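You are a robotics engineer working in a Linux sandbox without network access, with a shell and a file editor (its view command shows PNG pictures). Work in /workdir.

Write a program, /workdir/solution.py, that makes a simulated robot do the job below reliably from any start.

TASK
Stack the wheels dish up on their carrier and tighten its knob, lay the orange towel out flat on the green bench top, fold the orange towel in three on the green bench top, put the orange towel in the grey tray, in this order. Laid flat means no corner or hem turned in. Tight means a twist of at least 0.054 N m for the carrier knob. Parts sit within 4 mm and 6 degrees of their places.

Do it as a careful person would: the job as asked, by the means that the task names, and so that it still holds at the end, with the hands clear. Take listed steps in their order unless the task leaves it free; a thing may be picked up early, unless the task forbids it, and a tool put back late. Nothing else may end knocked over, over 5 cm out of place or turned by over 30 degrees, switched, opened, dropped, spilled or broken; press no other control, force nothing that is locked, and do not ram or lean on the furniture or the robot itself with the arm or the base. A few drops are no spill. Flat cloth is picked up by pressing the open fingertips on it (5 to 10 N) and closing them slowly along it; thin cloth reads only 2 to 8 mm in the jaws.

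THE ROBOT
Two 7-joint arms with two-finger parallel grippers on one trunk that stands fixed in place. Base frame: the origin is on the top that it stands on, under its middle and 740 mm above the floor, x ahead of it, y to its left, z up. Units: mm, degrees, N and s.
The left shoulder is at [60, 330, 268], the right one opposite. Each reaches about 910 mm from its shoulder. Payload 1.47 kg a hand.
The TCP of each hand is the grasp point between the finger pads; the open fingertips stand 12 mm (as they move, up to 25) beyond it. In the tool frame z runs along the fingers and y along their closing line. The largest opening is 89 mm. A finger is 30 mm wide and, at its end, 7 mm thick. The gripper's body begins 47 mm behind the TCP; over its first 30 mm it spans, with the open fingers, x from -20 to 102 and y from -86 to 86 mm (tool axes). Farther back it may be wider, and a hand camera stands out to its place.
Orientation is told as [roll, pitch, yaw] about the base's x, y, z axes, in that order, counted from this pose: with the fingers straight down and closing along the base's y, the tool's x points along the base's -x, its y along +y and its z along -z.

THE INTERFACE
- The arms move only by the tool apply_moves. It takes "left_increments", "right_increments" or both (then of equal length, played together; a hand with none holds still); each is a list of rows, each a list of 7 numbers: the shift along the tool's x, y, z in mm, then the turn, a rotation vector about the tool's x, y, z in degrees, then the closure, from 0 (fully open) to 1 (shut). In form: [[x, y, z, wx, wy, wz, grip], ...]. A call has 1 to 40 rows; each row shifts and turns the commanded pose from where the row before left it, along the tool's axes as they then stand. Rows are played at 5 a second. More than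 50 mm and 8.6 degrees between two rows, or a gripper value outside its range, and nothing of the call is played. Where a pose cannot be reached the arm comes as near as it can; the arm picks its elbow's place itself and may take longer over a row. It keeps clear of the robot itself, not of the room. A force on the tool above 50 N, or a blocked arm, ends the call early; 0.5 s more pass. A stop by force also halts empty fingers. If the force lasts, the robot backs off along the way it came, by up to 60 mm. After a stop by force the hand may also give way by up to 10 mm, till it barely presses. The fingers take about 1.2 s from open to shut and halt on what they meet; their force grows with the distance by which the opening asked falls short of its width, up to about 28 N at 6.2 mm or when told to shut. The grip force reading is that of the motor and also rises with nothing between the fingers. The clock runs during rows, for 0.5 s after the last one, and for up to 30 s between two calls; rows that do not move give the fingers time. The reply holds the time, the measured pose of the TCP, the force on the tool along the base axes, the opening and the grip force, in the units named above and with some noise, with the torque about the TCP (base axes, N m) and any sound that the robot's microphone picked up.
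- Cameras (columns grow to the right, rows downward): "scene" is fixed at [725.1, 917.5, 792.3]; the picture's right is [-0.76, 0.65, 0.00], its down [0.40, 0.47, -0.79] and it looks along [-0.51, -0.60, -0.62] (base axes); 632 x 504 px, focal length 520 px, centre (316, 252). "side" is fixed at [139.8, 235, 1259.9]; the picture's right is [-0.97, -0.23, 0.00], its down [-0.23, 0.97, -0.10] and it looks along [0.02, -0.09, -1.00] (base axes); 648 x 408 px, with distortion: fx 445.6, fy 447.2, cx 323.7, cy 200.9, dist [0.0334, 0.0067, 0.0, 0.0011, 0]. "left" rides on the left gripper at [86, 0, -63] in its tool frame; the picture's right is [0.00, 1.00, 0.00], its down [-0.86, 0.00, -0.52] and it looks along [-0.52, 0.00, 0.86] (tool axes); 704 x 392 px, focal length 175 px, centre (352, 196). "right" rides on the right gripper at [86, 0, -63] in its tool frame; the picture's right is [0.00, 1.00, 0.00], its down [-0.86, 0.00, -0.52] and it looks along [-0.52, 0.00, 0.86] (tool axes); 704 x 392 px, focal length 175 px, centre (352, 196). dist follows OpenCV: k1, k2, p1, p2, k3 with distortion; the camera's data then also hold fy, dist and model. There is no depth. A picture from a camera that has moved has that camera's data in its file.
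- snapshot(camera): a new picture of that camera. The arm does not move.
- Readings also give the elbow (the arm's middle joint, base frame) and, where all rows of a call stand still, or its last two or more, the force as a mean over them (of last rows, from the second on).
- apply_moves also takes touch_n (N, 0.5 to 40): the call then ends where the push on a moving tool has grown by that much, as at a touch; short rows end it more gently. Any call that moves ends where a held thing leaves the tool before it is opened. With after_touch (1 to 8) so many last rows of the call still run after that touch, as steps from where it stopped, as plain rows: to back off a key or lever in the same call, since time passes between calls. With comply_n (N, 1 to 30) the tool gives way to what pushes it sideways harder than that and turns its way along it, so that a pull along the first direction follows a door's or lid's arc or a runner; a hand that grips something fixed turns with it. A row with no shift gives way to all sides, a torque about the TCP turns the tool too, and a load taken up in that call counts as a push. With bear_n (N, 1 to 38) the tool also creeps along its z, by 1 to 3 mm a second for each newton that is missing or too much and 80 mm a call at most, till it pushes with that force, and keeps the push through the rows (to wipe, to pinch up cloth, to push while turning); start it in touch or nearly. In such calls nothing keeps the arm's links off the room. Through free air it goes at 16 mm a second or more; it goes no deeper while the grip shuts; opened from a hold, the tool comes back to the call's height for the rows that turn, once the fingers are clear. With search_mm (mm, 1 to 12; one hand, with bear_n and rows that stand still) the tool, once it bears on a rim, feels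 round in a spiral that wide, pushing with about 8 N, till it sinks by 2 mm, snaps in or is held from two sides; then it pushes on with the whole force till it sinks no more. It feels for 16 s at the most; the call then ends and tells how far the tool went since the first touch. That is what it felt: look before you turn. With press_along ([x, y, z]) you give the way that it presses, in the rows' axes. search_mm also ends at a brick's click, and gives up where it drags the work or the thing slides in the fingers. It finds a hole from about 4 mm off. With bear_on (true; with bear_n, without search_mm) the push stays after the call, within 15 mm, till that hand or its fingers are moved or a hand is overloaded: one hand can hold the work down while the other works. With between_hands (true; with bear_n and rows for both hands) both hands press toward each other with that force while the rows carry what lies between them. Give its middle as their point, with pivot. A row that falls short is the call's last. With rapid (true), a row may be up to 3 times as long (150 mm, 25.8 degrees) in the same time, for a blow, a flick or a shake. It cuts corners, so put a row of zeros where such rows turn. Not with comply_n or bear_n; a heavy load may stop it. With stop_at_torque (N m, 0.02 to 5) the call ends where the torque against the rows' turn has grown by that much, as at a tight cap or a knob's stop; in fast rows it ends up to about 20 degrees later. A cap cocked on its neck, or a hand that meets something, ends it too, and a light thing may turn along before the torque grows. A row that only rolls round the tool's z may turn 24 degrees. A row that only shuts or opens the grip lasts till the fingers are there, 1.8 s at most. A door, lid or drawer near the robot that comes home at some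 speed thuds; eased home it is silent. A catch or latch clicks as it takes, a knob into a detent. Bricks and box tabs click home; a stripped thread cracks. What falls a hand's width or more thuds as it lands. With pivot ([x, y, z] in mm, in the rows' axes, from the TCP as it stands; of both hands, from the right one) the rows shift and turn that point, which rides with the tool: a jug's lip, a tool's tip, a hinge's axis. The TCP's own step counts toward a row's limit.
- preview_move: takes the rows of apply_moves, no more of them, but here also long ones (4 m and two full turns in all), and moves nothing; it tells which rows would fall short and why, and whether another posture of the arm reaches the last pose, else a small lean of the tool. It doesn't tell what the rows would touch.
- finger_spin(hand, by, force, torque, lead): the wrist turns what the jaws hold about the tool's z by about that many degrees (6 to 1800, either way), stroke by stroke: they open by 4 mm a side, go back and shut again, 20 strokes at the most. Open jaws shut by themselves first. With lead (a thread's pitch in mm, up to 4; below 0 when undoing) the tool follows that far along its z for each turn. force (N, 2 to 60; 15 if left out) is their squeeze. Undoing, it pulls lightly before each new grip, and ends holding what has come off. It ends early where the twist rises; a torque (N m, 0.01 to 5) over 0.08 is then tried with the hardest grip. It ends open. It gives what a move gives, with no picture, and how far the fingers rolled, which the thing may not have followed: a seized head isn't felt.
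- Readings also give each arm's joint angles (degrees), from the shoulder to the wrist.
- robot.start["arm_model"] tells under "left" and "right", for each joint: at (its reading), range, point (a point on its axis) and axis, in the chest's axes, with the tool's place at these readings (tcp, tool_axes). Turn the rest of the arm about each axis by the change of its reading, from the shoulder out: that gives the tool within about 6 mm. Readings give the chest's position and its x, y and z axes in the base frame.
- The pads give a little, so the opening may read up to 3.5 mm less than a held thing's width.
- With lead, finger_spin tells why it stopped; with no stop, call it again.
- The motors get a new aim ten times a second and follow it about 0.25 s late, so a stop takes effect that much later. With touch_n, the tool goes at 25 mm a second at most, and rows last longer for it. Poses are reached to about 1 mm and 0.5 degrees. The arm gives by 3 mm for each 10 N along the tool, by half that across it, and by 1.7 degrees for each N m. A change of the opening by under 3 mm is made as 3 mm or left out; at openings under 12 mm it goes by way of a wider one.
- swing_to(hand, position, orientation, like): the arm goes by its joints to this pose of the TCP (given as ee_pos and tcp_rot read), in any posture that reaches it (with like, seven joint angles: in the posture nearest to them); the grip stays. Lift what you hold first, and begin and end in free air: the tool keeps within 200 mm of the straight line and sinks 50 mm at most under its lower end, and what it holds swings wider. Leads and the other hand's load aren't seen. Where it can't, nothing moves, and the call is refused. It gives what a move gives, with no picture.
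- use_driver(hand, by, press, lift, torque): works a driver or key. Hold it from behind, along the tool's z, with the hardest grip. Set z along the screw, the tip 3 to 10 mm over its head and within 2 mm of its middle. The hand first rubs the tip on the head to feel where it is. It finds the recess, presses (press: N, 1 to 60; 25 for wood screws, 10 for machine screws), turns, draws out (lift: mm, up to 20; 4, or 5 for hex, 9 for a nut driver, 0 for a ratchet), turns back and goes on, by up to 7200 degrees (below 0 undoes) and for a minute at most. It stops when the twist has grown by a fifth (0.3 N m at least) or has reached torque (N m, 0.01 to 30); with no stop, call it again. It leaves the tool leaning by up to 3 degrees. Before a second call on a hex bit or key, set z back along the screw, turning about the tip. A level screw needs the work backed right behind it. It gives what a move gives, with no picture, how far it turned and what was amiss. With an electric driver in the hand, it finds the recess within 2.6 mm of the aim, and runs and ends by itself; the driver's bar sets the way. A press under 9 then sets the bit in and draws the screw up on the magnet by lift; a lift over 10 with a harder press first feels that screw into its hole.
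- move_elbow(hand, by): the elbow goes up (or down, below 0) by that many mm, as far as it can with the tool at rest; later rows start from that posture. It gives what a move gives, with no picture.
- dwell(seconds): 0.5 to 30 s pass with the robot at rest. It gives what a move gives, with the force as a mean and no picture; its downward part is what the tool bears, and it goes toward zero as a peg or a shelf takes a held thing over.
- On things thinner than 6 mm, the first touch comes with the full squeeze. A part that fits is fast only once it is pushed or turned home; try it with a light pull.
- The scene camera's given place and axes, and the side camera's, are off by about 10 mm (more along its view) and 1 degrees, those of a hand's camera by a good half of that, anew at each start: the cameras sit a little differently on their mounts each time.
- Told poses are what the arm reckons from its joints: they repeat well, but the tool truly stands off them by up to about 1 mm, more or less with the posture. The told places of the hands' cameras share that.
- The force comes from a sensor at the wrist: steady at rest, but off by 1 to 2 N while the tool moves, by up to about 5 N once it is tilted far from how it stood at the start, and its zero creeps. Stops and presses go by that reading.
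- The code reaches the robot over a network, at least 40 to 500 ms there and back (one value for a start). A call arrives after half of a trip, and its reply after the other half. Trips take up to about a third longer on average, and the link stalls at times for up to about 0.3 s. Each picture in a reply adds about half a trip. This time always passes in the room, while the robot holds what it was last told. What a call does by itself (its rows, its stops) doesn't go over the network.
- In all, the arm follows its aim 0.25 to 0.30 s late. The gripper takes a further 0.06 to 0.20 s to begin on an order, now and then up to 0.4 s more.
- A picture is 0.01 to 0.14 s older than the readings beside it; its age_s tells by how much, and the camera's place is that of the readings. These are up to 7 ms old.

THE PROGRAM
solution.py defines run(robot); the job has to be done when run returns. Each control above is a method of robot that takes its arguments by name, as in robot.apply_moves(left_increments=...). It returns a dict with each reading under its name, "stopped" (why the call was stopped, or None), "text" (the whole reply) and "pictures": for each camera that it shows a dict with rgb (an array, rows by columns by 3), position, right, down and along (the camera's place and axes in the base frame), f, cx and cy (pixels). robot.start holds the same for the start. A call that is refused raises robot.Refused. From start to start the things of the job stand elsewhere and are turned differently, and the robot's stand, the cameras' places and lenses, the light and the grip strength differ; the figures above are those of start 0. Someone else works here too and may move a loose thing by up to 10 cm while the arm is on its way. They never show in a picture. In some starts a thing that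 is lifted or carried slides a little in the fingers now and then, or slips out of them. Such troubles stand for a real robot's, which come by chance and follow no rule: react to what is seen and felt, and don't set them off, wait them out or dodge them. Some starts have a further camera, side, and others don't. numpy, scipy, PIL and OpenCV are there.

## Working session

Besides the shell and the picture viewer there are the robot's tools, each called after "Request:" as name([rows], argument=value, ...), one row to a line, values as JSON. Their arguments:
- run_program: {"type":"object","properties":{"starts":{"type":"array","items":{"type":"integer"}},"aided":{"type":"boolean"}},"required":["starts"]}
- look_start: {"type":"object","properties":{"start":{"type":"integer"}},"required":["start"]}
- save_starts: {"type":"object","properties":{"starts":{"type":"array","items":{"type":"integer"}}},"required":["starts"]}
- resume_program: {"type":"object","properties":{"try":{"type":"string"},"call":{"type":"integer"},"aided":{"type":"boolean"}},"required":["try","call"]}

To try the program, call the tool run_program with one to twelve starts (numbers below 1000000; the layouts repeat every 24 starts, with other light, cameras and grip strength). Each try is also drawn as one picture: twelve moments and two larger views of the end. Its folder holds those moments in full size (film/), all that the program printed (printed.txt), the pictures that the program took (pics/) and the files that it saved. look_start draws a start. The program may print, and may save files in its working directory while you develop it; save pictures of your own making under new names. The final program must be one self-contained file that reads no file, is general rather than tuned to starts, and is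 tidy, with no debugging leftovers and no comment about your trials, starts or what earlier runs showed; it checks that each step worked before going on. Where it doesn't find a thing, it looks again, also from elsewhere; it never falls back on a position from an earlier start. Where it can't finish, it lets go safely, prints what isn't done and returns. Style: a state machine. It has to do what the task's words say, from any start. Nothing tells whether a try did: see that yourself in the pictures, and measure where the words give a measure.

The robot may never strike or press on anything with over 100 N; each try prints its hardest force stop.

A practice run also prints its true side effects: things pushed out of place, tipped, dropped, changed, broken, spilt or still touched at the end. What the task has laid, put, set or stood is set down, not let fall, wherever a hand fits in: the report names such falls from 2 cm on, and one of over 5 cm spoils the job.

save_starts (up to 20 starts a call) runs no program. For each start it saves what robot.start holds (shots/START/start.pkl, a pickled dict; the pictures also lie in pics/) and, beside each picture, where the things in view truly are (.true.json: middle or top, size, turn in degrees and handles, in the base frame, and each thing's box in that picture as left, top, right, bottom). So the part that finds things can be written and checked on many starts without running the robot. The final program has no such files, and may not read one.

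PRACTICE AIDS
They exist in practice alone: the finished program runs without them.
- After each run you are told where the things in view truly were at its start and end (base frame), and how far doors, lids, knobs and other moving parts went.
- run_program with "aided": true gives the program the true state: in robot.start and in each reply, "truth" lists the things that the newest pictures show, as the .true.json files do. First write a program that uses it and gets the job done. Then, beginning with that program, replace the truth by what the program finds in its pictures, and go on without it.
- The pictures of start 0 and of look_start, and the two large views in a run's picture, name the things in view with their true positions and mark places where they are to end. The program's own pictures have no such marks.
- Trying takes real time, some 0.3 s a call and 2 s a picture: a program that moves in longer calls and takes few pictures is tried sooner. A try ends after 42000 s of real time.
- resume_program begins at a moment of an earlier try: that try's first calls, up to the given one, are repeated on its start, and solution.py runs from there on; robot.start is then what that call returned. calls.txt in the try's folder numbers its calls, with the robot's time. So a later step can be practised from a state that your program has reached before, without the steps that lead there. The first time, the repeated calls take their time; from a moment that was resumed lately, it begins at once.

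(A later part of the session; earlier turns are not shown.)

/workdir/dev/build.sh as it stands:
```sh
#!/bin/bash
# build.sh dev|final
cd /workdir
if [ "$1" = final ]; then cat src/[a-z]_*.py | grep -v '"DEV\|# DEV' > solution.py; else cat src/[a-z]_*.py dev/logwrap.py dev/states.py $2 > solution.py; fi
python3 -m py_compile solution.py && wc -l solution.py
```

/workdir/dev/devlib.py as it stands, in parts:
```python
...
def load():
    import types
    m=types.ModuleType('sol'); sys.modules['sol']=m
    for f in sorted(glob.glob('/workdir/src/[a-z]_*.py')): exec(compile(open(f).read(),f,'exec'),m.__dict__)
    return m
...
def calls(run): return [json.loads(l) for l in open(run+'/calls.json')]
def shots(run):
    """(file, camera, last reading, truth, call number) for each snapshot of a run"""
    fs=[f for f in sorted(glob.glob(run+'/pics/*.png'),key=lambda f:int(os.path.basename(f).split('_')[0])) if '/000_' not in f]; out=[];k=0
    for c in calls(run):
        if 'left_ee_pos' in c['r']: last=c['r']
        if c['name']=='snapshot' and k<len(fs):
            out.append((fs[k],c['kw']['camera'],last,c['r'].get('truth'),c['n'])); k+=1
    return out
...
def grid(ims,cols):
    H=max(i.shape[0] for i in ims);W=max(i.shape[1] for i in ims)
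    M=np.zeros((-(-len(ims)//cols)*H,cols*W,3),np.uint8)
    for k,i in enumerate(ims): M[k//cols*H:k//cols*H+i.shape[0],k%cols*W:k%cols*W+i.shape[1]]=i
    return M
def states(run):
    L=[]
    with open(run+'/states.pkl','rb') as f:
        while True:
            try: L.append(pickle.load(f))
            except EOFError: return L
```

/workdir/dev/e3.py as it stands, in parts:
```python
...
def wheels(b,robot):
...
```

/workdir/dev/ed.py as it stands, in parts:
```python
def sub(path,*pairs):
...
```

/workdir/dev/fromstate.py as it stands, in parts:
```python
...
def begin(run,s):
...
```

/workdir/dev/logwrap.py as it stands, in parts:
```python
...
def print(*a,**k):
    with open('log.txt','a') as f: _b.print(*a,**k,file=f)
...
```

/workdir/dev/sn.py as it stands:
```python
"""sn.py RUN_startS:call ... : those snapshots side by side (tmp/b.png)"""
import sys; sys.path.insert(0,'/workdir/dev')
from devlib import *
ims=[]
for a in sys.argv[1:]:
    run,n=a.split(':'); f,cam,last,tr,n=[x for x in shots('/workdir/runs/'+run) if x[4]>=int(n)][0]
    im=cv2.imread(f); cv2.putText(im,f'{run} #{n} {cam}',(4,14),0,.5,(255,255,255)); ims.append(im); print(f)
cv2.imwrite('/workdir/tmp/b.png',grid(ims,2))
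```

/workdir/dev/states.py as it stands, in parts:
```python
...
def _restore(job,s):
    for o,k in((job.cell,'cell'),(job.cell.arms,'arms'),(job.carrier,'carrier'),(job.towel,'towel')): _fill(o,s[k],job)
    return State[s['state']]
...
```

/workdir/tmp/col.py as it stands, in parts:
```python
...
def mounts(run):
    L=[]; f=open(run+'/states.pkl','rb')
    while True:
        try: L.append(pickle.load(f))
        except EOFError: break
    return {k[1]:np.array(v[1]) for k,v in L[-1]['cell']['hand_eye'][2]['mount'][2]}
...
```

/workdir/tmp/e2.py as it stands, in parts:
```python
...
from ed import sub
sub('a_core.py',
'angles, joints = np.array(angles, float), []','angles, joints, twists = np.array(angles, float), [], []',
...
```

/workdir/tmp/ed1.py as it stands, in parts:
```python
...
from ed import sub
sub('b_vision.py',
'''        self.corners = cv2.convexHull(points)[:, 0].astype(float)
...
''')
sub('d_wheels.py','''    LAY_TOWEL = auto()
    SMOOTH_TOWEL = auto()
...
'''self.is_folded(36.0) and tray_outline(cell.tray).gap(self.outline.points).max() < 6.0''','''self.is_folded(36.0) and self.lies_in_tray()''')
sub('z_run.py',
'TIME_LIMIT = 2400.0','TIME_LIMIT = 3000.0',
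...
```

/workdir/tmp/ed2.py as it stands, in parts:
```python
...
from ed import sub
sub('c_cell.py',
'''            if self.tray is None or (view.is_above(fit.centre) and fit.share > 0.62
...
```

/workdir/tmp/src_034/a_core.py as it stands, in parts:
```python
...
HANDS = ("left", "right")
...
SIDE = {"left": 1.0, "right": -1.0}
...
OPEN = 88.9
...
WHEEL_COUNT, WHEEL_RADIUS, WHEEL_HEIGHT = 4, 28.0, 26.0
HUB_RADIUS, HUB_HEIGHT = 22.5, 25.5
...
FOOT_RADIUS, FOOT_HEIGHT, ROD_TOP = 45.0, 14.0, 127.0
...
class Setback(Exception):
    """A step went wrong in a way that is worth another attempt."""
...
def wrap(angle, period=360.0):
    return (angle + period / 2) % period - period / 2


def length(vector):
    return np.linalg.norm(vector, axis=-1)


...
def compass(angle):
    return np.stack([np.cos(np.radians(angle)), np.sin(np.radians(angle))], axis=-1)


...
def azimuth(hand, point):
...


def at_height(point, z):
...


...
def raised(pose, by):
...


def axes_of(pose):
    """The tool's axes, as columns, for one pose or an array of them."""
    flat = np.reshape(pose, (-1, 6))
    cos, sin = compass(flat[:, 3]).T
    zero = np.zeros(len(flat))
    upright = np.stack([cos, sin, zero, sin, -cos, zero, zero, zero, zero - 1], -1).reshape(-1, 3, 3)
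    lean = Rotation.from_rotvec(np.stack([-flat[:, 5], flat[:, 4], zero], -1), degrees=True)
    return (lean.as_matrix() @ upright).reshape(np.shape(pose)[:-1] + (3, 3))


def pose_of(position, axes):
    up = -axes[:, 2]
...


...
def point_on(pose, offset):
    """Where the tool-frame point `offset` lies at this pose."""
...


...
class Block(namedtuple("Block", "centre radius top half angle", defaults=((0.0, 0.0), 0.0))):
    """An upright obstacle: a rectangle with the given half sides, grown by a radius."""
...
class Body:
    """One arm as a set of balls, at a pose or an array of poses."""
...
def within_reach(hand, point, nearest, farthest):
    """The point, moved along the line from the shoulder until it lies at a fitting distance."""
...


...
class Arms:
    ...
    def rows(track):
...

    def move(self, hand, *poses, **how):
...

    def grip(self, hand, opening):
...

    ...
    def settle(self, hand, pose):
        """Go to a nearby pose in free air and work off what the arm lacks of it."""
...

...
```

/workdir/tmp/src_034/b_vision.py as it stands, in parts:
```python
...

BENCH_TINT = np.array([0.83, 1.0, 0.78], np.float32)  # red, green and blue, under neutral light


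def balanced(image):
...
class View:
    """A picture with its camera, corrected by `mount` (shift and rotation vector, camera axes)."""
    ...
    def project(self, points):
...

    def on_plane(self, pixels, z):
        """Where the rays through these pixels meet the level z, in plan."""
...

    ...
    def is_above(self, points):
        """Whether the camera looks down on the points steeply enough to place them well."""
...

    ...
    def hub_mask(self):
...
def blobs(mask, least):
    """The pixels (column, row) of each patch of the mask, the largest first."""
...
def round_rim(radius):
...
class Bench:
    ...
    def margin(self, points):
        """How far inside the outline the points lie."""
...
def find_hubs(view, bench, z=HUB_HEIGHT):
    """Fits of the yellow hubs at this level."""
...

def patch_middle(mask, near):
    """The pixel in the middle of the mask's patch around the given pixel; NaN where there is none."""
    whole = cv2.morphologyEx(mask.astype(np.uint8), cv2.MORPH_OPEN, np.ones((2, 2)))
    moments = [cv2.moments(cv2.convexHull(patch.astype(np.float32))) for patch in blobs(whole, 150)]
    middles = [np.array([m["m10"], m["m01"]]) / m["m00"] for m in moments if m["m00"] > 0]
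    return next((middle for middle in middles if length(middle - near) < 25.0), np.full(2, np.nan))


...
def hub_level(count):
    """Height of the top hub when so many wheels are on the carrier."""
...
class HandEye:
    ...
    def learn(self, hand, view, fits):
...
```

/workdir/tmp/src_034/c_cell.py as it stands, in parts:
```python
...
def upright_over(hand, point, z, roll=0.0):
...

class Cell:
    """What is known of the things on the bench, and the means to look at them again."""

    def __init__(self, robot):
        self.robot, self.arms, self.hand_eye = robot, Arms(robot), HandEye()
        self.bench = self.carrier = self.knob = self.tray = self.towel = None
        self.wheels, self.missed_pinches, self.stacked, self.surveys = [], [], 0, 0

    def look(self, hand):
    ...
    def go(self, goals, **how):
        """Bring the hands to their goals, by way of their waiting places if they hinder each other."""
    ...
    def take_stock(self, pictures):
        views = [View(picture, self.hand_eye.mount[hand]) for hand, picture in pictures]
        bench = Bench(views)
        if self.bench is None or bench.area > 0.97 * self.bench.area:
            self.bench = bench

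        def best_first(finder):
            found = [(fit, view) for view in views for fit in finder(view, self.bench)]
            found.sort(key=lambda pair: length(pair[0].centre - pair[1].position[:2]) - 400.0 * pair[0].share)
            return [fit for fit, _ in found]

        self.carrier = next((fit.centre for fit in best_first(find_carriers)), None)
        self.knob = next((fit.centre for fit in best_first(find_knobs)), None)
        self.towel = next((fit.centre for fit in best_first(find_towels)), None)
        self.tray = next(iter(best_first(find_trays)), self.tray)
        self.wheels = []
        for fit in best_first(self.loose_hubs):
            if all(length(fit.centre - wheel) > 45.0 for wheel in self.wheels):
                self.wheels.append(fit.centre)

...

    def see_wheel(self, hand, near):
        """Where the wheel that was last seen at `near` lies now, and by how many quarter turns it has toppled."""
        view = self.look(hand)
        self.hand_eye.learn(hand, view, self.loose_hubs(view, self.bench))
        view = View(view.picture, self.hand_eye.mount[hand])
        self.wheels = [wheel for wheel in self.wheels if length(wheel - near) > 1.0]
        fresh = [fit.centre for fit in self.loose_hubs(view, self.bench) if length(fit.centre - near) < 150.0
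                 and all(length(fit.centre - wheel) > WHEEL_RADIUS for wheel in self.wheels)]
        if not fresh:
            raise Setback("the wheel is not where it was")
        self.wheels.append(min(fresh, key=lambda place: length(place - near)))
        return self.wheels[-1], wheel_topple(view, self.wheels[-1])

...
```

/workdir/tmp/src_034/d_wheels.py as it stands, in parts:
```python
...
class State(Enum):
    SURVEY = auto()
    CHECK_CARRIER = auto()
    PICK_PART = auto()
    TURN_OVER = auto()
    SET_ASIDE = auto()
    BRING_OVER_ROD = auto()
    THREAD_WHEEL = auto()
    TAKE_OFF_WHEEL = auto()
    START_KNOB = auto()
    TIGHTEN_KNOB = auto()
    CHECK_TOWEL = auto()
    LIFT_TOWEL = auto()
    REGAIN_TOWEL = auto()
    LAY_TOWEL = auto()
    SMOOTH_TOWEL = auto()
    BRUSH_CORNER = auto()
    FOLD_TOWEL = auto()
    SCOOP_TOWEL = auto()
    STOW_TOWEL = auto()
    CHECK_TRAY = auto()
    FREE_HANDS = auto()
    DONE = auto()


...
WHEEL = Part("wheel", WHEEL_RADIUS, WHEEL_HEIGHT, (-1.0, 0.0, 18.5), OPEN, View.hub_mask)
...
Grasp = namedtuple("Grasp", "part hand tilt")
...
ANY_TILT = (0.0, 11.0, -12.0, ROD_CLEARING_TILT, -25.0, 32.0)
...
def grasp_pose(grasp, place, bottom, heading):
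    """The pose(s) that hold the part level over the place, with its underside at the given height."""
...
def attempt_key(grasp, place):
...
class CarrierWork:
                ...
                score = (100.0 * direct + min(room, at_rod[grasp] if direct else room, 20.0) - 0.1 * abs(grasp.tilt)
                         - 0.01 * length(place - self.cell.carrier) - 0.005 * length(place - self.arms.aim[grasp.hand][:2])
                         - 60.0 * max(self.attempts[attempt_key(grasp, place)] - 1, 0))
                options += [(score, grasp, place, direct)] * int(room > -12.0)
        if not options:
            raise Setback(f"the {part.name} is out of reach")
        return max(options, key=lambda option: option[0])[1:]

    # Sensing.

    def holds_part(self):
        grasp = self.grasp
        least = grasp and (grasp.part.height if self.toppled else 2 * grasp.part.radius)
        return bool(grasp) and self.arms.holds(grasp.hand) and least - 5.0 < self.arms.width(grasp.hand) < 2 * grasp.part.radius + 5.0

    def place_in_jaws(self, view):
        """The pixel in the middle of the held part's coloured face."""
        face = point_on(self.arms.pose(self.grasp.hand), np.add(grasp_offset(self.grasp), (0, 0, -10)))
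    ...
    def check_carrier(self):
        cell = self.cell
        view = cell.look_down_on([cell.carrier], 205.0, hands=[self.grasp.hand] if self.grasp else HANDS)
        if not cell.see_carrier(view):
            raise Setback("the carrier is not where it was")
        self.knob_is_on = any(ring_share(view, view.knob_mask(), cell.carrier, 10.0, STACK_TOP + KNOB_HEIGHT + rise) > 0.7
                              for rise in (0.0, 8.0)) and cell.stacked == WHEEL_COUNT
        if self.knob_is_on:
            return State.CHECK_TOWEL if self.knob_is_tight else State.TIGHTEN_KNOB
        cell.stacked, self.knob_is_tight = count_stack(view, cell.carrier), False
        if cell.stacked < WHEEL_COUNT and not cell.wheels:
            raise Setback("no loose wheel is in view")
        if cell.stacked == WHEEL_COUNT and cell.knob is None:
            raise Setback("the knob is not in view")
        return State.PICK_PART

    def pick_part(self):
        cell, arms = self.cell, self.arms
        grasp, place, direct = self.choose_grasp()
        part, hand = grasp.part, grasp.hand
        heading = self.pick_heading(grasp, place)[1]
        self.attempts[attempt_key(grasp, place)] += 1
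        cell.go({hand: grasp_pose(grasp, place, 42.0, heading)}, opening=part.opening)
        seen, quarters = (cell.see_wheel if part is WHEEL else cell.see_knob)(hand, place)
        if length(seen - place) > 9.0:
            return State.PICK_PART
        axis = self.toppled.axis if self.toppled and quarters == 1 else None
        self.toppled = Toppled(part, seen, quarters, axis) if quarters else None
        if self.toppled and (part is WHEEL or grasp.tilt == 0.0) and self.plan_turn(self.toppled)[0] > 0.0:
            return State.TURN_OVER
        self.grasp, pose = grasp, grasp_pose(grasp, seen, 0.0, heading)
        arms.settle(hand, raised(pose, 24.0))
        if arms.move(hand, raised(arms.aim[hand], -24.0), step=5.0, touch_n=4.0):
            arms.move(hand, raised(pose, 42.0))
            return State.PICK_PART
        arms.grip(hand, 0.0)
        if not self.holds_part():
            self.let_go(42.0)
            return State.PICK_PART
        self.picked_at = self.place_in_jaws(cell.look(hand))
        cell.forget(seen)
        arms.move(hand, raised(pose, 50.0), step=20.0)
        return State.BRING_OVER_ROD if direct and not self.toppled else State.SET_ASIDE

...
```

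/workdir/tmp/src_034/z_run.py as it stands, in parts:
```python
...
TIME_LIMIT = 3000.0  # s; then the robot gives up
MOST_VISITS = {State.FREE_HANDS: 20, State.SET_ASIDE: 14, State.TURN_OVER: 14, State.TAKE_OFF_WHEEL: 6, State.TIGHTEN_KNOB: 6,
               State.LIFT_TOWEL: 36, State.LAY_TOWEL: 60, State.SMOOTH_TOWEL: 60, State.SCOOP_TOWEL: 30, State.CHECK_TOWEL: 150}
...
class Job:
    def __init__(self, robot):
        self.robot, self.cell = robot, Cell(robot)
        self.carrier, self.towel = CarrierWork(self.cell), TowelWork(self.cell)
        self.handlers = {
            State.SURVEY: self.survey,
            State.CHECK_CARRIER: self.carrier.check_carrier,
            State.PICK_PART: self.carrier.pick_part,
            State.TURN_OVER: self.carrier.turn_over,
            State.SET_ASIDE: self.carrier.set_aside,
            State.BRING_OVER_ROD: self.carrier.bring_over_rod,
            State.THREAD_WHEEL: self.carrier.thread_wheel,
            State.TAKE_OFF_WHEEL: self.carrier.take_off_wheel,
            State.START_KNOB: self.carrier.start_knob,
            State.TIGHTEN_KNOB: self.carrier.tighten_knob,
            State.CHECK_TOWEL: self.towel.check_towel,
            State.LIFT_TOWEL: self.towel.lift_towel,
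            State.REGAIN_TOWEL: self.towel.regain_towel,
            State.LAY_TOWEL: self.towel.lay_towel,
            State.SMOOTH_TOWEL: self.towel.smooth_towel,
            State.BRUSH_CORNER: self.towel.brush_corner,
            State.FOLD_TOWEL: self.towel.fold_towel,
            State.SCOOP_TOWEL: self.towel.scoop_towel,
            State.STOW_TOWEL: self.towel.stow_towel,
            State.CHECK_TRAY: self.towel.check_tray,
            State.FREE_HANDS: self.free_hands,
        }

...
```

```bash
cd /workdir; python3 - <<'E'
import sys; sys.path.insert(0,'dev')
from ed import sub
sub('b_vision.py',
'''def patch_middle(mask, near):''',
'''def fit_stray(sightings, near):
    """(misfit in pixels, middle, axes) of a wheel in any attitude, from the pixels of its hub in several views."""
    ways = compass(np.arange(0.0, 360.0, 30.0)).T

    def placed(unknowns):
        return unknowns[:3], Rotation.from_rotvec([*unknowns[3:], 0.0], degrees=True).as_matrix()

    def misses(unknowns):
        (middle, axes), rows = placed(unknowns), []
        for view, pixels in sightings:
            face = middle + math.copysign(HUB_HEIGHT / 2, (view.position - middle) @ axes[:, 2]) * axes[:, 2]
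            rows.append((view.project(face + round_rim(HUB_RADIUS)[0] @ axes[:, :2].T) @ ways).max(0) - (pixels @ ways).max(0))
        return np.concatenate(rows)

    guesses = [[*near, STRAY_LEVEL, *(tilt * compass(way))] for tilt, way in product((30.0, 85.0), range(0, 360, 45))]
    best = min((least_squares(misses, guess, loss="soft_l1", max_nfev=30) for guess in guesses), key=lambda fit: fit.cost)
    return np.abs(best.fun).mean(), *placed(best.x)


def patch_middle(mask, near):''',
'''BENCH_TINT = np.array([0.83, 1.0, 0.78], np.float32)  # red, green and blue, under neutral light
''','''BENCH_TINT = np.array([0.83, 1.0, 0.78], np.float32)  # red, green and blue, under neutral light
STRAY_LEVEL = 35.0  # about that of the hub of a wheel that has fallen on its edge or onto something
''')
sub('c_cell.py',
'self.wheels, self.missed_pinches, self.stacked, self.surveys = [], [], 0, 0',
'self.wheels, self.strays, self.missed_pinches, self.stacked, self.surveys = [], [], [], 0, 0',
('''        self.wheels = []
        for fit in best_first(self.loose_hubs):''','    def see_wheel('),
'''        self.wheels = far_apart(fit.centre for fit in best_first(self.loose_hubs))
        self.strays = far_apart(place for view in views for place, _ in self.stray_patches(view))

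    def loose_hubs(self, view, bench):
        """Fits of the wheels that lie level on the bench."""
        fits = find_hubs(view, bench)
        if self.carrier is None:
            return fits
        top = view.on_plane(view.project(at_height(self.carrier, hub_level(self.stacked))), HUB_HEIGHT)
        return [fit for fit in fits if length(fit.centre - top) > 35.0 and length(fit.centre - self.carrier) > FOOT_RADIUS + 18.0]

    def stray_patches(self, view):
        """(place, pixels) of the yellow patches that belong neither to a level wheel nor to the top of the stack."""
        hubs = [(wheel, HUB_HEIGHT) for wheel in self.wheels]
        hubs += [(self.carrier, hub_level(self.stacked))] * (self.stacked > 0 and self.carrier is not None)
        patches = [(view.on_plane(patch.mean(0), STRAY_LEVEL), patch) for patch in blobs(view.hub_mask(), 12)
                   if all(length(view.on_plane(patch.mean(0), z) - hub) > HUB_RADIUS for hub, z in hubs)]
        return [(place, patch) for place, patch in patches if self.bench.margin(place) > 0.0 and view.is_above(place)]

    def look_round(self, hand, place):
        """Views of the place from several sides."""
        over = within_reach(hand, np.maximum(place, (290.0, -np.inf)), 330.0, 620.0)
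        for z, roll in ((250.0, 0.0), (165.0, 110.0), (165.0, 0.0), (165.0, -110.0)):
            self.go({hand: upright_over(hand, over, z, roll)})
            yield self.look(hand)

    def calibrate(self, hand):
        for view in self.look_round(hand, min(self.wheels, key=lambda wheel: length(wheel - (380.0, 130.0 * SIDE[hand])))):
            self.hand_eye.learn(hand, view, self.loose_hubs(view, self.bench))

    def see_stray(self, near):
        """The middle and the axes of a wheel that does not lie level on the bench, or None if there is none."""
        sightings = []
        for view in self.look_round("left" if near[1] > 0.0 else "right", near):
            patches = [patch for place, patch in self.stray_patches(view) if length(place - near) < 2 * WHEEL_RADIUS]
            sightings += [(view, np.concatenate(patches))] if patches else []
        if len(sightings) < 2:
            return None
        misfit, middle, axes = fit_stray(sightings, near)
        print("DEV stray", len(sightings), round(misfit, 2), middle.round(1), axes[:, 2].round(2))
        return (middle, axes) if misfit < 2.0 and length(middle[:2] - self.carrier) > 12.0 else None

''',
'''class Cell:''','''def far_apart(places):
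    """The places, without those that lie within a wheel's width of an earlier one."""
    kept = []
    for place in places:
        kept += [place] * all(length(place - other) > 2 * HUB_RADIUS for other in kept)
    return kept


class Cell:''')
sub('d_wheels.py',
'''    PICK_PART = auto()
''','''    RETRIEVE_WHEEL = auto()
    PICK_PART = auto()
''',
'''        if cell.stacked < WHEEL_COUNT and not cell.wheels:''',
'''        if cell.stacked + len(cell.wheels) < WHEEL_COUNT and cell.strays:
            return State.RETRIEVE_WHEEL
        if cell.stacked < WHEEL_COUNT and not cell.wheels:''',
'''    # Sensing.
''','''    def stray_grasps(self, middle, axes):
        """(merit, grasp, pose) for the best heading of each grasp, turned to the attitude of a stray wheel."""
        blocks = self.cell.blocks() + [Block(middle[:2], 500.0, -4.0)]
        for hand, tilt, turn in product(HANDS, ANY_TILT, (axes, axes * (1, -1, -1))):
            grasp, ahead = Grasp(WHEEL, hand, tilt), azimuth(hand, middle)
            poses = np.array([pose_of(middle + turn @ pose[:3], turn @ axes_of(pose))
                              for pose in grasp_pose(grasp, (0.0, 0.0), -WHEEL_HEIGHT / 2, np.arange(0.0, 360.0, 10.0))])
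            poses[:, 3] = ahead + wrap(poses[:, 3] - ahead)
            room = Body(hand, np.stack([poses, backed_off(poses, 45.0)]), OPEN).room(blocks).min(0)
            lean = length(poses[:, 4:])
            merit = (np.minimum(room, 10.0) + 4.0 * np.minimum(room, 0.0) - 0.3 * lean - 3.0 * np.maximum(lean - 62.0, 0.0)
                     - 0.1 * np.abs(poses[:, 4:] @ compass(ahead)) - 15.0 * self.attempts[attempt_key(grasp, middle[:2])])
            yield merit.max(), grasp, poses[merit.argmax()]

    # Sensing.
''',
'''    def pick_part(self):''','''    def retrieve_wheel(self):
        """Take up a wheel that has fallen on its edge or onto something, so as to set it down level."""
        cell, arms = self.cell, self.arms
        stray = cell.see_stray(cell.strays.pop(0))
        if stray is None:
            return State.CHECK_CARRIER
        merit, self.grasp, pose = max(self.stray_grasps(*stray), key=lambda option: option[0])
        print("DEV retrieve", round(merit), self.grasp[1:], pose.round())
        if merit < -80.0:
            raise Setback("the fallen wheel is out of reach")
        hand, self.toppled = self.grasp.hand, None
        self.attempts[attempt_key(self.grasp, stray[0][:2])] += 1
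        cell.go({hand: raised(backed_off(pose, 45.0), 60.0)}, opening=OPEN)
        arms.settle(hand, backed_off(pose, 45.0))
        arms.move(hand, backed_off(arms.aim[hand], -45.0), step=5.0, touch_n=4.0)
        arms.grip(hand, 0.0)
        arms.move(hand, raised(backed_off(arms.aim[hand], 10.0), 15.0), raised(backed_off(pose, 20.0), 110.0), step=12.0)
        return State.SET_ASIDE

    def pick_part(self):''')
sub('a_core.py','''def axes_of(pose):''','''def backed_off(pose, by):
    """The pose(s) drawn back along the fingers."""
    return np.concatenate([point_on(pose, (0.0, 0.0, -by)), pose[..., 3:]], axis=-1)


def axes_of(pose):''')
sub('z_run.py','''            State.PICK_PART: self''','''            State.RETRIEVE_WHEEL: self.carrier.retrieve_wheel,
            State.PICK_PART: self''',
'MOST_VISITS = {State.FREE_HANDS: 20, ','MOST_VISITS = {State.FREE_HANDS: 20, State.RETRIEVE_WHEEL: 10, ')
E
cat > /tmp/t1.py <<'E'
import sys; sys.path.insert(0,'/workdir/dev')
from devlib import *
m=load(); run='/workdir/runs/034_start244'
S=states(run); s=[x for x in S if x['n']==48][0]
exec(open('/workdir/dev/fromstate.py').read()) if 0 else None
print(open('/workdir/dev/fromstate.py').read())
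E
python3 /tmp/t1.py
```

```text
"""fromstate.py STATE steps RUN...: kinematic dry run from the last saved state of that name"""
import sys; sys.path.insert(0,'/workdir/dev')
from fakebot import *
exec(open('/workdir/dev/states.py').read().split('_step=Job.step')[0],S.__dict__)
def begin(run,s):
    C=calls(run); r=[c['r'] for c in C if c['n']<=s['n'] and 'left_ee_pos' in c['r']][-1]
    start={**r,'arm_model':C[0]['r'].get('arm_model') or json.load(open('/workdir/dev/mounts.json'))['model']}
    class R: pass
    R.start=start; R.Refused=RuntimeError; job=S.Job(R); state=S._restore(job,s); c=job.cell
    F=Fake(c,start); F.w={h:min(c.arms.opening[h],88.9) for h in S.HANDS}; c.robot=c.arms.robot=job.robot=F; F.poly=np.array([[0,0],[1,0],[0,1.]])
    F.gap,F.j4=999,0; ik=F.ik
    def watch(h,null=0):
        ik(h,null); P,A=F.L[h].frames(F.q[h])[:2]; a=-S.SIDE[h]*A[3,0]
        F.gap=min(F.gap,P[3,0]+min(140-30*abs(a),154-85*a)); F.j4=max(F.j4,F.q[h][3])
    F.ik=watch
    return job,state,F
if __name__=='__main__':
  for run in sorted(sum((glob.glob('/workdir/runs/'+g) for g in sys.argv[3:]),[])):
    if not os.path.exists(run+"/states.pkl"): continue
    ss=[s for s in states(run) if s['state']==sys.argv[1]]
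    if not ss: continue
    job,state,F=begin(run,ss[0]); log=[]; job.towel.clasp and setattr(job.towel.clasp,"ways_tried",[]); S.print=lambda *a:log.append(' '.join(map(str,a)).replace('DEV ',''))
    for k in range(int(sys.argv[2])):
        F.state=state.name; h=getattr(job.towel.clasp,'hand','right'); state=job.step(state); log.append('lean %s'%job.cell.arms.aim[h][4:].round())
    print(run[-12:],state.name,'gap %.0f J4 %.0f el %d'%(F.gap,F.j4,getattr(F,'el',0)),' | '.join(log),F.warn or '')
```

```bash
cd /workdir; GO='{"until":["THREAD_WHEEL"],"seconds":300}' python3 dev/rs.py 034_start244 37
```

```text
2577 solution.py
SURVEY
```

Request:
resume_program(try="034_start244", call=37, aided=true)

```text
start 244: the program ran to its end; ended at 157 s after 41 calls; force stops 0; side effects: rw wheel3 is still touched; picture: runs/035_start244/film.png
truly, at the start (base frame, mm): wheel carrier middle [255.0, -54.0, 64.0], turned 163.0 degrees; dish wheel middle [375.0, -88.0, 13.0], turned 176.0 degrees; dish wheel middle [414.0, 238.0, 13.0], turned 67.0 degrees; dish wheel middle [114.0, -20.0, 13.0], turned 115.0 degrees; dish wheel middle [382.0, 45.0, 13.0], turned 124.0 degrees; carrier knob middle [497.0, 39.0, 9.0], turned 114.0 degrees; orange towel middle [309.0, -283.0, 18.0], its own corners [[263.0, -345.0, 1.0], [210.0, -261.0, 1.0], [409.0, -270.0, 1.0], [319.0, -315.0, 6.0]], 30% lying open; green bench top top [180.0, -220.0, 0.0], turned 90.0 degrees; grey tray top [194.0, -545.0, 4.0], turned 95.0 degrees; grey tray middle [194.0, -545.0, 13.0], turned 95.0 degrees
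truly, at the end (base frame, mm): wheel carrier middle [255.0, -54.0, 64.0], turned 163.0 degrees; dish wheel middle [273.0, -66.0, 42.0], turned -120.0 degrees; dish wheel middle [414.0, 238.0, 13.0], turned 67.0 degrees; dish wheel middle [114.0, -20.0, 13.0], turned 115.0 degrees; dish wheel middle [256.0, -53.0, 146.0], turned 122.0 degrees; carrier knob middle [497.0, 39.0, 9.0], turned 114.0 degrees; orange towel middle [309.0, -283.0, 18.0], its own corners [[263.0, -345.0, 1.0], [210.0, -261.0, 1.0], [409.0, -270.0, 1.0], [319.0, -315.0, 6.0]], 30% lying open; green bench top top [180.0, -220.0, 0.0], turned 90.0 degrees; grey tray top [194.0, -545.0, 4.0], turned 95.0 degrees; grey tray middle [194.0, -545.0, 13.0], turned 95.0 degrees
```

```bash
cd /workdir; cat runs/035_start244/log.txt; python3 dev/sn.py 035_start244:50 035_start244:53 035_start244:55 035_start244:57 035_start244:59 035_start244:61
```

```text
DEV SURVEY 38 56.5 0 [253.75566838 -54.09004911]
DEV CHECK_CARRIER 49 111.6 0 [254.36486692 -54.22101958]
DEV RETRIEVE_WHEEL 51 114.7 0 [253.99215541 -53.25760304]
DEV unwind right -49
DEV stray 4 3.25 [265.4 -62.6  17.6] [ 0.39 -0.33  0.86]
DEV CHECK_CARRIER 63 132.7 0 [253.99215541 -53.25760304]
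DEV PICK_PART 66 140.0 0 [254.43450064 -53.31201368]
DEV PICK_PART 68 142.7 0 [254.43450064 -53.31201368]
DEV BRING_OVER_ROD 75 151.1 0 [254.43450064 -53.31201368]
DEV slid 0.1041810973653608 [346.49491707 258.72787587]
DEV end THREAD_WHEEL 78
/workdir/runs/035_start244/pics/066_left.png
/workdir/runs/035_start244/pics/071_right.png
/workdir/runs/035_start244/pics/071_right.png
/workdir/runs/035_start244/pics/074_right.png
/workdir/runs/035_start244/pics/076_right.png
/workdir/runs/035_start244/pics/080_right.png
```

View /workdir/tmp/b.png

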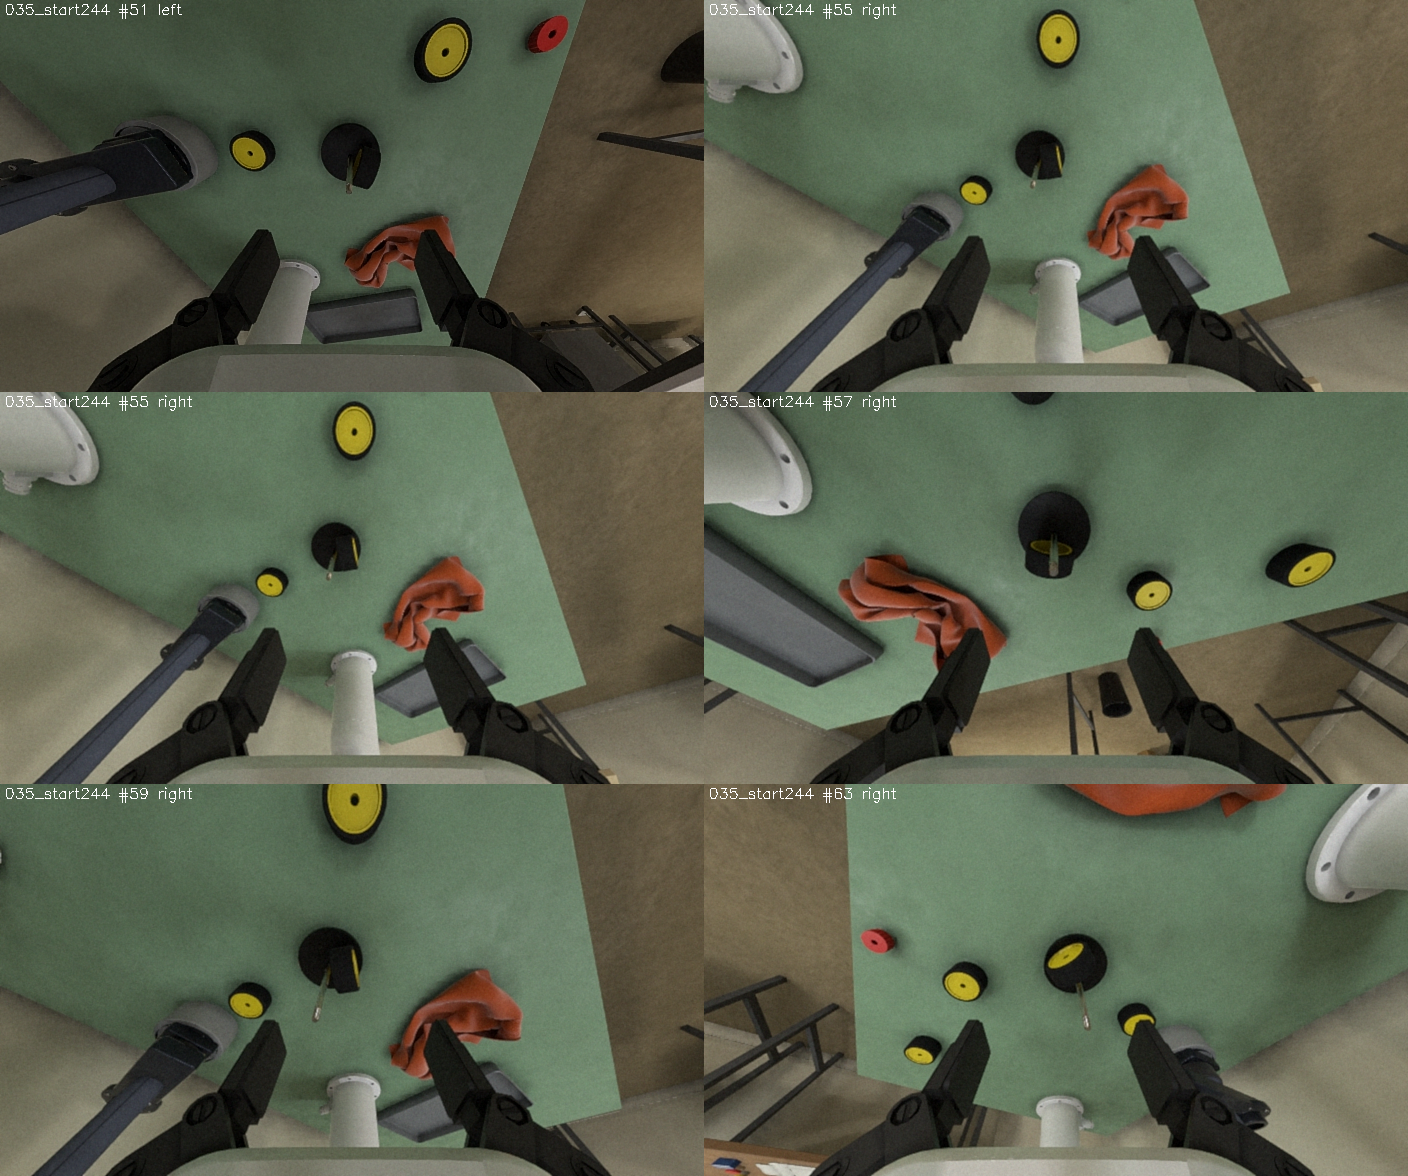

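```bash
cd /workdir; cat > dev/stray.py <<'E'
import sys,time; sys.path.insert(0,'/workdir/dev')
from fromstate import *
run='/workdir/runs/'+sys.argv[1]; s=[x for x in states(run) if x['state']=='RETRIEVE_WHEEL'][int(sys.argv[2]) if len(sys.argv)>2 else 0]
job=S.Job.__new__(S.Job)
C=calls(run)
class R: pass
R.start={**[c['r'] for c in C if 'left_ee_pos' in c['r']][0],'arm_model':json.load(open('/workdir/dev/mounts.json'))['model']}; R.Refused=RuntimeError
job=S.Job(R); S._restore(job,s); cell=job.cell; near=cell.strays[0]; print(cell.strays)
sight=[];ims=[]
for f,cam,last,tr,n in [x for x in shots(run) if x[4]>s['n']][:4]:
    v=S.View(pic(f),cell.hand_eye.mount[cam]); P=[p for pl,p in cell.stray_patches(v) if S.length(pl-near)<56]; print(n,[len(p) for p in P])
    im=cv2.imread(f)
    if P: sight.append((v,np.concatenate(P)))
    c=v.project(S.at_height(near,35)).astype(int); crop=lambda im:cv2.resize(im[max(c[1]-45,0):c[1]+45,c[0]-45:c[0]+45],None,fx=4,fy=4,interpolation=cv2.INTER_NEAREST)
    a=crop(im)
    for p in P: im[p[:,1],p[:,0]]=(255,0,255)
    ims+=[a,crop(im)]
t=time.time(); r=S.fit_stray(sight,near); print(r[0],r[1],r[2][:,2].round(2).tolist(),time.time()-t)
cv2.imwrite('/workdir/tmp/b.png',grid(ims,4))
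if len(sys.argv)>3:
    for o in sorted(job.carrier.stray_grasps(*r[1:]),key=lambda o:-o[0])[:6]: print(round(o[0]),o[1][1:],o[2])
E
python3 dev/stray.py 035_start244
```

```text
[array([262.4, -63.5])]
55 [128, 14]
57 [252, 159]
59 [207, 34]
63 [647]
3.2488056058632466 [265.4 -62.6  17.6] [0.39, -0.33, 0.86] 0.33837103843688965
```

View /workdir/tmp/b.png

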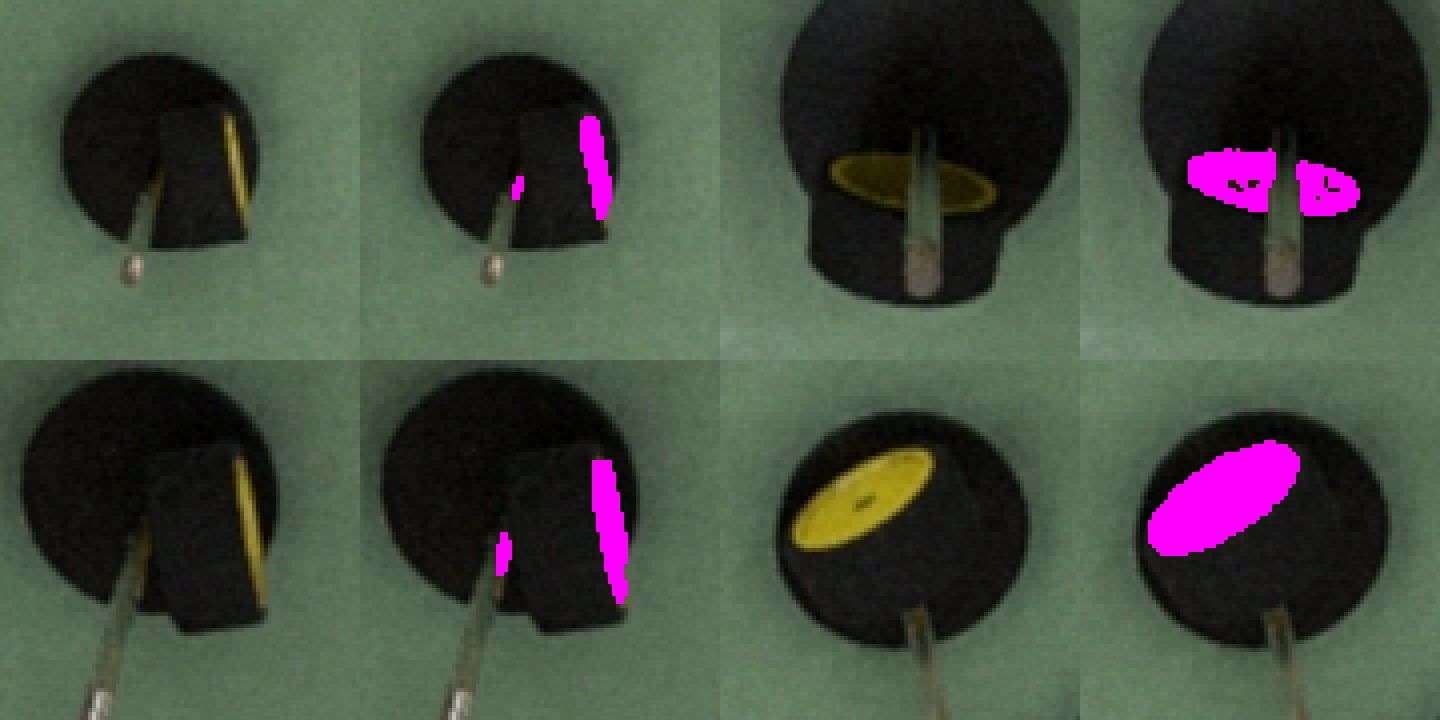

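```bash
cd /workdir; python3 - <<'E'
import sys; sys.path.insert(0,'dev')
from ed import sub
sub('c_cell.py','''            sightings += [(view, np.concatenate(patches))] if patches else []
''','''            patches = [patch for patch in patches if len(patch) > max(60, len(patches[0]) / 3)]  # not its image in the rod
            sightings += [(view, np.concatenate(patches))] if patches else []
''')
sub('b_vision.py','''            rows.append((view.project(face + round_rim(HUB_RADIUS)[0] @ axes[:, :2].T) @ ways).max(0) - (pixels @ ways).max(0))
''','''            rim = view.project(face + round_rim(HUB_RADIUS)[0] @ axes[:, :2].T)
            rows.append((rim @ ways).max(0) + BLUR - (pixels @ ways).max(0))
''','STRAY_LEVEL = 35.0','BLUR = 0.8  # pixels by which the mask of a bright thing reaches beyond it\nSTRAY_LEVEL = 35.0')
E
sed -i 's/print(n,\[len(p) for p in P\])/P=[p for p in P if len(p)>max(60,len(P[0])\/3)]; print(n,[len(p) for p in P])/' dev/stray.py; python3 dev/stray.py 035_start244 0 1
```

```text
[array([262.4, -63.5])]
55 [128]
57 [252, 159]
59 [207]
63 [647]
0.952287128719595 [272.4 -66.   40.6] [-0.86, 0.51, -0.02] 0.3186795711517334
-9 ('right', 32.0) [286.4 -71.9  51.5 143.7  52.4 -23.2]
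-30 ('right', 22.0) [287.5 -73.2  48.7 142.5  60.2 -29.6]
-53 ('left', 32.0) [261.9 -53.5  49.5 -13.5 -43.1  47.4]
-67 ('left', 32.0) [ 285.4  -73.5   51.7 -210.6   49.   -28.5]
-86 ('right', 11.0) [289.  -73.1  44.9 124.2  71.9 -33.2]
-128 ('right', -25.0) [284.5 -79.2  45.5   2.7  46.7 -55.9]
```

```bash
cd /workdir; GO='{"until":["START_KNOB"],"seconds":260}' python3 dev/rs.py 034_start244 37
```

```text
2580 solution.py
SURVEY
```

Request:
resume_program(try="034_start244", call=37, aided=true)

```text
start 244: the program ran to its end; ended at 340 s after 142 calls; force stops 0; side effects: none; picture: runs/036_start244/film.png
truly, at the start (base frame, mm): wheel carrier middle [255.0, -54.0, 64.0], turned 163.0 degrees; dish wheel middle [375.0, -88.0, 13.0], turned 176.0 degrees; dish wheel middle [414.0, 238.0, 13.0], turned 67.0 degrees; dish wheel middle [114.0, -20.0, 13.0], turned 115.0 degrees; dish wheel middle [382.0, 45.0, 13.0], turned 124.0 degrees; carrier knob middle [497.0, 39.0, 9.0], turned 114.0 degrees; orange towel middle [309.0, -283.0, 18.0], its own corners [[263.0, -345.0, 1.0], [210.0, -261.0, 1.0], [409.0, -270.0, 1.0], [319.0, -315.0, 6.0]], 30% lying open; green bench top top [180.0, -220.0, 0.0], turned 90.0 degrees; grey tray top [194.0, -545.0, 4.0], turned 95.0 degrees; grey tray middle [194.0, -545.0, 13.0], turned 95.0 degrees
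truly, at the end (base frame, mm): wheel carrier middle [255.0, -54.0, 64.0], turned 163.0 degrees; dish wheel middle [255.0, -54.0, 27.0], turned 173.0 degrees; dish wheel middle [255.0, -53.0, 79.0], turned 68.0 degrees; dish wheel middle [255.0, -54.0, 105.0], turned 115.0 degrees; dish wheel middle [255.0, -54.0, 53.0], turned 122.0 degrees; carrier knob middle [372.0, 37.0, 9.0], turned 118.0 degrees; orange towel middle [309.0, -283.0, 18.0], its own corners [[263.0, -345.0, 1.0], [210.0, -261.0, 1.0], [409.0, -270.0, 1.0], [319.0, -315.0, 6.0]], 30% lying open; green bench top top [180.0, -220.0, 0.0], turned 90.0 degrees; grey tray top [194.0, -545.0, 4.0], turned 95.0 degrees; grey tray middle [194.0, -545.0, 13.0], turned 95.0 degrees
```

```bash
cd /workdir; cut -c1-110 runs/036_start244/log.txt; cat dev/dryall.sh
```

```text
DEV SURVEY 38 56.5 0 [253.75566838 -54.09004911]
DEV CHECK_CARRIER 49 111.6 0 [254.28944088 -54.24489918]
DEV RETRIEVE_WHEEL 51 114.7 0 [254.11722757 -53.3957517 ]
DEV unwind right -49
DEV stray 4 0.85 [272.6 -65.9  41. ] [-0.86  0.51 -0.03]
DEV retrieve -9 ('right', 32.0) [287. -72.  52. 144.  52. -23.]
DEV SET_ASIDE 68 147.4 0 [254.11722757 -53.3957517 ]
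DEV CHECK_CARRIER 72 157.4 0 [254.11722757 -53.3957517 ]
DEV PICK_PART 74 159.5 0 [253.79151371 -53.60477909]
DEV PICK_PART 76 161.8 0 [253.79151371 -53.60477909]
DEV make way left -123
DEV BRING_OVER_ROD 84 172.2 0 [253.79151371 -53.60477909]
DEV slid 0.7739874022824662 [352.63568627 266.72405229]
DEV THREAD_WHEEL 87 178.3 0 [254.04872219 -53.74242033]
DEV seat 1.8
DEV hub 0.96 0.8 1.2 True
DEV CHECK_CARRIER 92 189.0 0 [254.11954621 -53.61796896]
DEV PICK_PART 94 190.5 1 [254.27728998 -53.86263928]
DEV BRING_OVER_ROD 101 199.3 1 [254.27728998 -53.86263928]
DEV slid 8.218088245692472 [354.30715005 264.53902316]
DEV SET_ASIDE 103 203.6 1 [254.27728998 -53.86263928]
DEV CHECK_CARRIER 107 212.7 1 [254.27728998 -53.86263928]
DEV PICK_PART 109 214.8 1 [254.08726359 -53.5002474 ]
DEV BRING_OVER_ROD 116 223.6 1 [254.08726359 -53.5002474 ]
DEV slid 1.0843522239941814 [354.04462041 264.95563097]
DEV THREAD_WHEEL 119 228.0 1 [254.3895338  -53.19796204]
DEV seat 2.1
DEV hub 0.94 0.7 0.5 True
DEV CHECK_CARRIER 124 237.4 1 [254.08525846 -53.52538663]
DEV PICK_PART 126 238.8 2 [254.11003737 -53.96962653]
DEV BRING_OVER_ROD 133 247.9 2 [254.11003737 -53.96962653]
DEV slid 0.8531362799731044 [355.86470759 260.44602851]
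DEV THREAD_WHEEL 136 252.9 2 [254.27536696 -53.6116383 ]
DEV seat 1.3
DEV hub 0.96 0.7 0.8 True
DEV CHECK_CARRIER 141 260.8 2 [254.22310578 -54.01348268]
DEV PICK_PART 143 262.1 3 [254.35342125 -53.93083644]
DEV BRING_OVER_ROD 150 270.8 3 [254.35342125 -53.93083644]
DEV slid 0.10312979532414948 [355.46841033 265.2513587 ]
DEV THREAD_WHEEL 153 276.9 3 [254.76496849 -53.7087857 ]
DEV seat 1.8
DEV hub 1.0 0.7 0.1 True
DEV CHECK_CARRIER 157 282.7 3 [254.54132271 -53.85656538]
DEV PICK_PART 159 284.4 4 [254.07111487 -53.89404086]
DEV bore [-1.1 -0.2] 0.38
DEV BRING_OVER_ROD 166 292.4 4 [254.07111487 -53.89404086]
BRING_OVER_ROD: stopped in row 11 (right hand): the held thing left the tool; the commanded pose is now the me
DEV FREE_HANDS 167 295.2 4 [254.07111487 -53.89404086]
DEV SURVEY 170 300.5 4 [254.07111487 -53.89404086]
DEV unwind left 49
DEV end CHECK_CARRIER 179
#!/bin/bash
cd /workdir
(timeout 550 python3 dev/dry.py q 0 1 2 3 4 5 6 7 8 9 > tmp/d1.txt 2>&1 &  timeout 550 python3 dev/dry.py q 10 11 12 13 14 15 16 17 18 19 > tmp/d2.txt 2>&1; wait); cat tmp/d1.txt tmp/d2.txt | sed 's/_TOWEL//g' | cut -c1-260
```

```bash
cd /workdir; cat > dev/strays.py <<'E'
import sys,time; sys.path.insert(0,'/workdir/dev')
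from fromstate import *
from scipy.spatial.transform import Rotation
rng=np.random.default_rng(0)
for run in sorted(glob.glob('/workdir/runs/034_start2*'))[:8]:
    s=[x for x in states(run) if x['state']=='PICK_PART'][0]; out=[]
    for kind in ('foot','bench'):
      for a in range(0,360,60):
        job,state,F=begin(run,s); cell=job.cell; w=cell.wheels.pop(); S.print=lambda *a:None
        middle=S.at_height(cell.carrier+21*S.compass(a),42) if kind=='foot' else S.at_height(w,28)
        axes=Rotation.from_rotvec([*(90*S.compass(a/ (1 if kind=='foot' else 2)+90)),0],degrees=True).as_matrix()
        m,g,p=max(job.carrier.stray_grasps(middle,axes),key=lambda o:o[0])
        cell.strays=[middle[:2]]; cell.see_stray=lambda near:(middle,axes); F.state='R'
        try: job.carrier.retrieve_wheel(); r=''
        except Exception as e: r='!'+str(e)[:14]
        out.append('%d%s%s'%(m,r,'W' if F.warn else ''))
      out.append('|')
    print(run[-3:],cell.carrier.round(),' '.join(out))
E
timeout 500 python3 dev/strays.py
```

```text
240 [357. 259.] -15 -12 -10 -18 -8 -10W | -10 -14 -21 -14 -9 -8 |
242 [386. -48.] -15 -8 -9 -10 -10 -7 | -8 -15 -21 -81!the fallen whe -12 -8 |
243 [136.  75.] -9 -10 -16 -13 -15 -11 | -14 -12 -9 -10 -11W -8W |
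244 [254. -54.] -12 -9 -11 -15 -14 -9 | -22 -13 -17 -26W -14W -24 |
245 [420. 409.] -15 -13 -8 -18 -10 -10 | -37 -11 -8 -10 -14 -16W |
246 [314. -64.] -13 -9 -10 -16 -12W -8 | -18 -23 -22 -12 -9 -51 |
248 [384. 269.] -17 -11 -10 -18 -8 -9W | -15 -16 -18 -12 -24W -8W |
249 [344. 340.] -21 -12 -9 -20 -9 -10 | -14W -11 -13W -10 -34 -14 |
```

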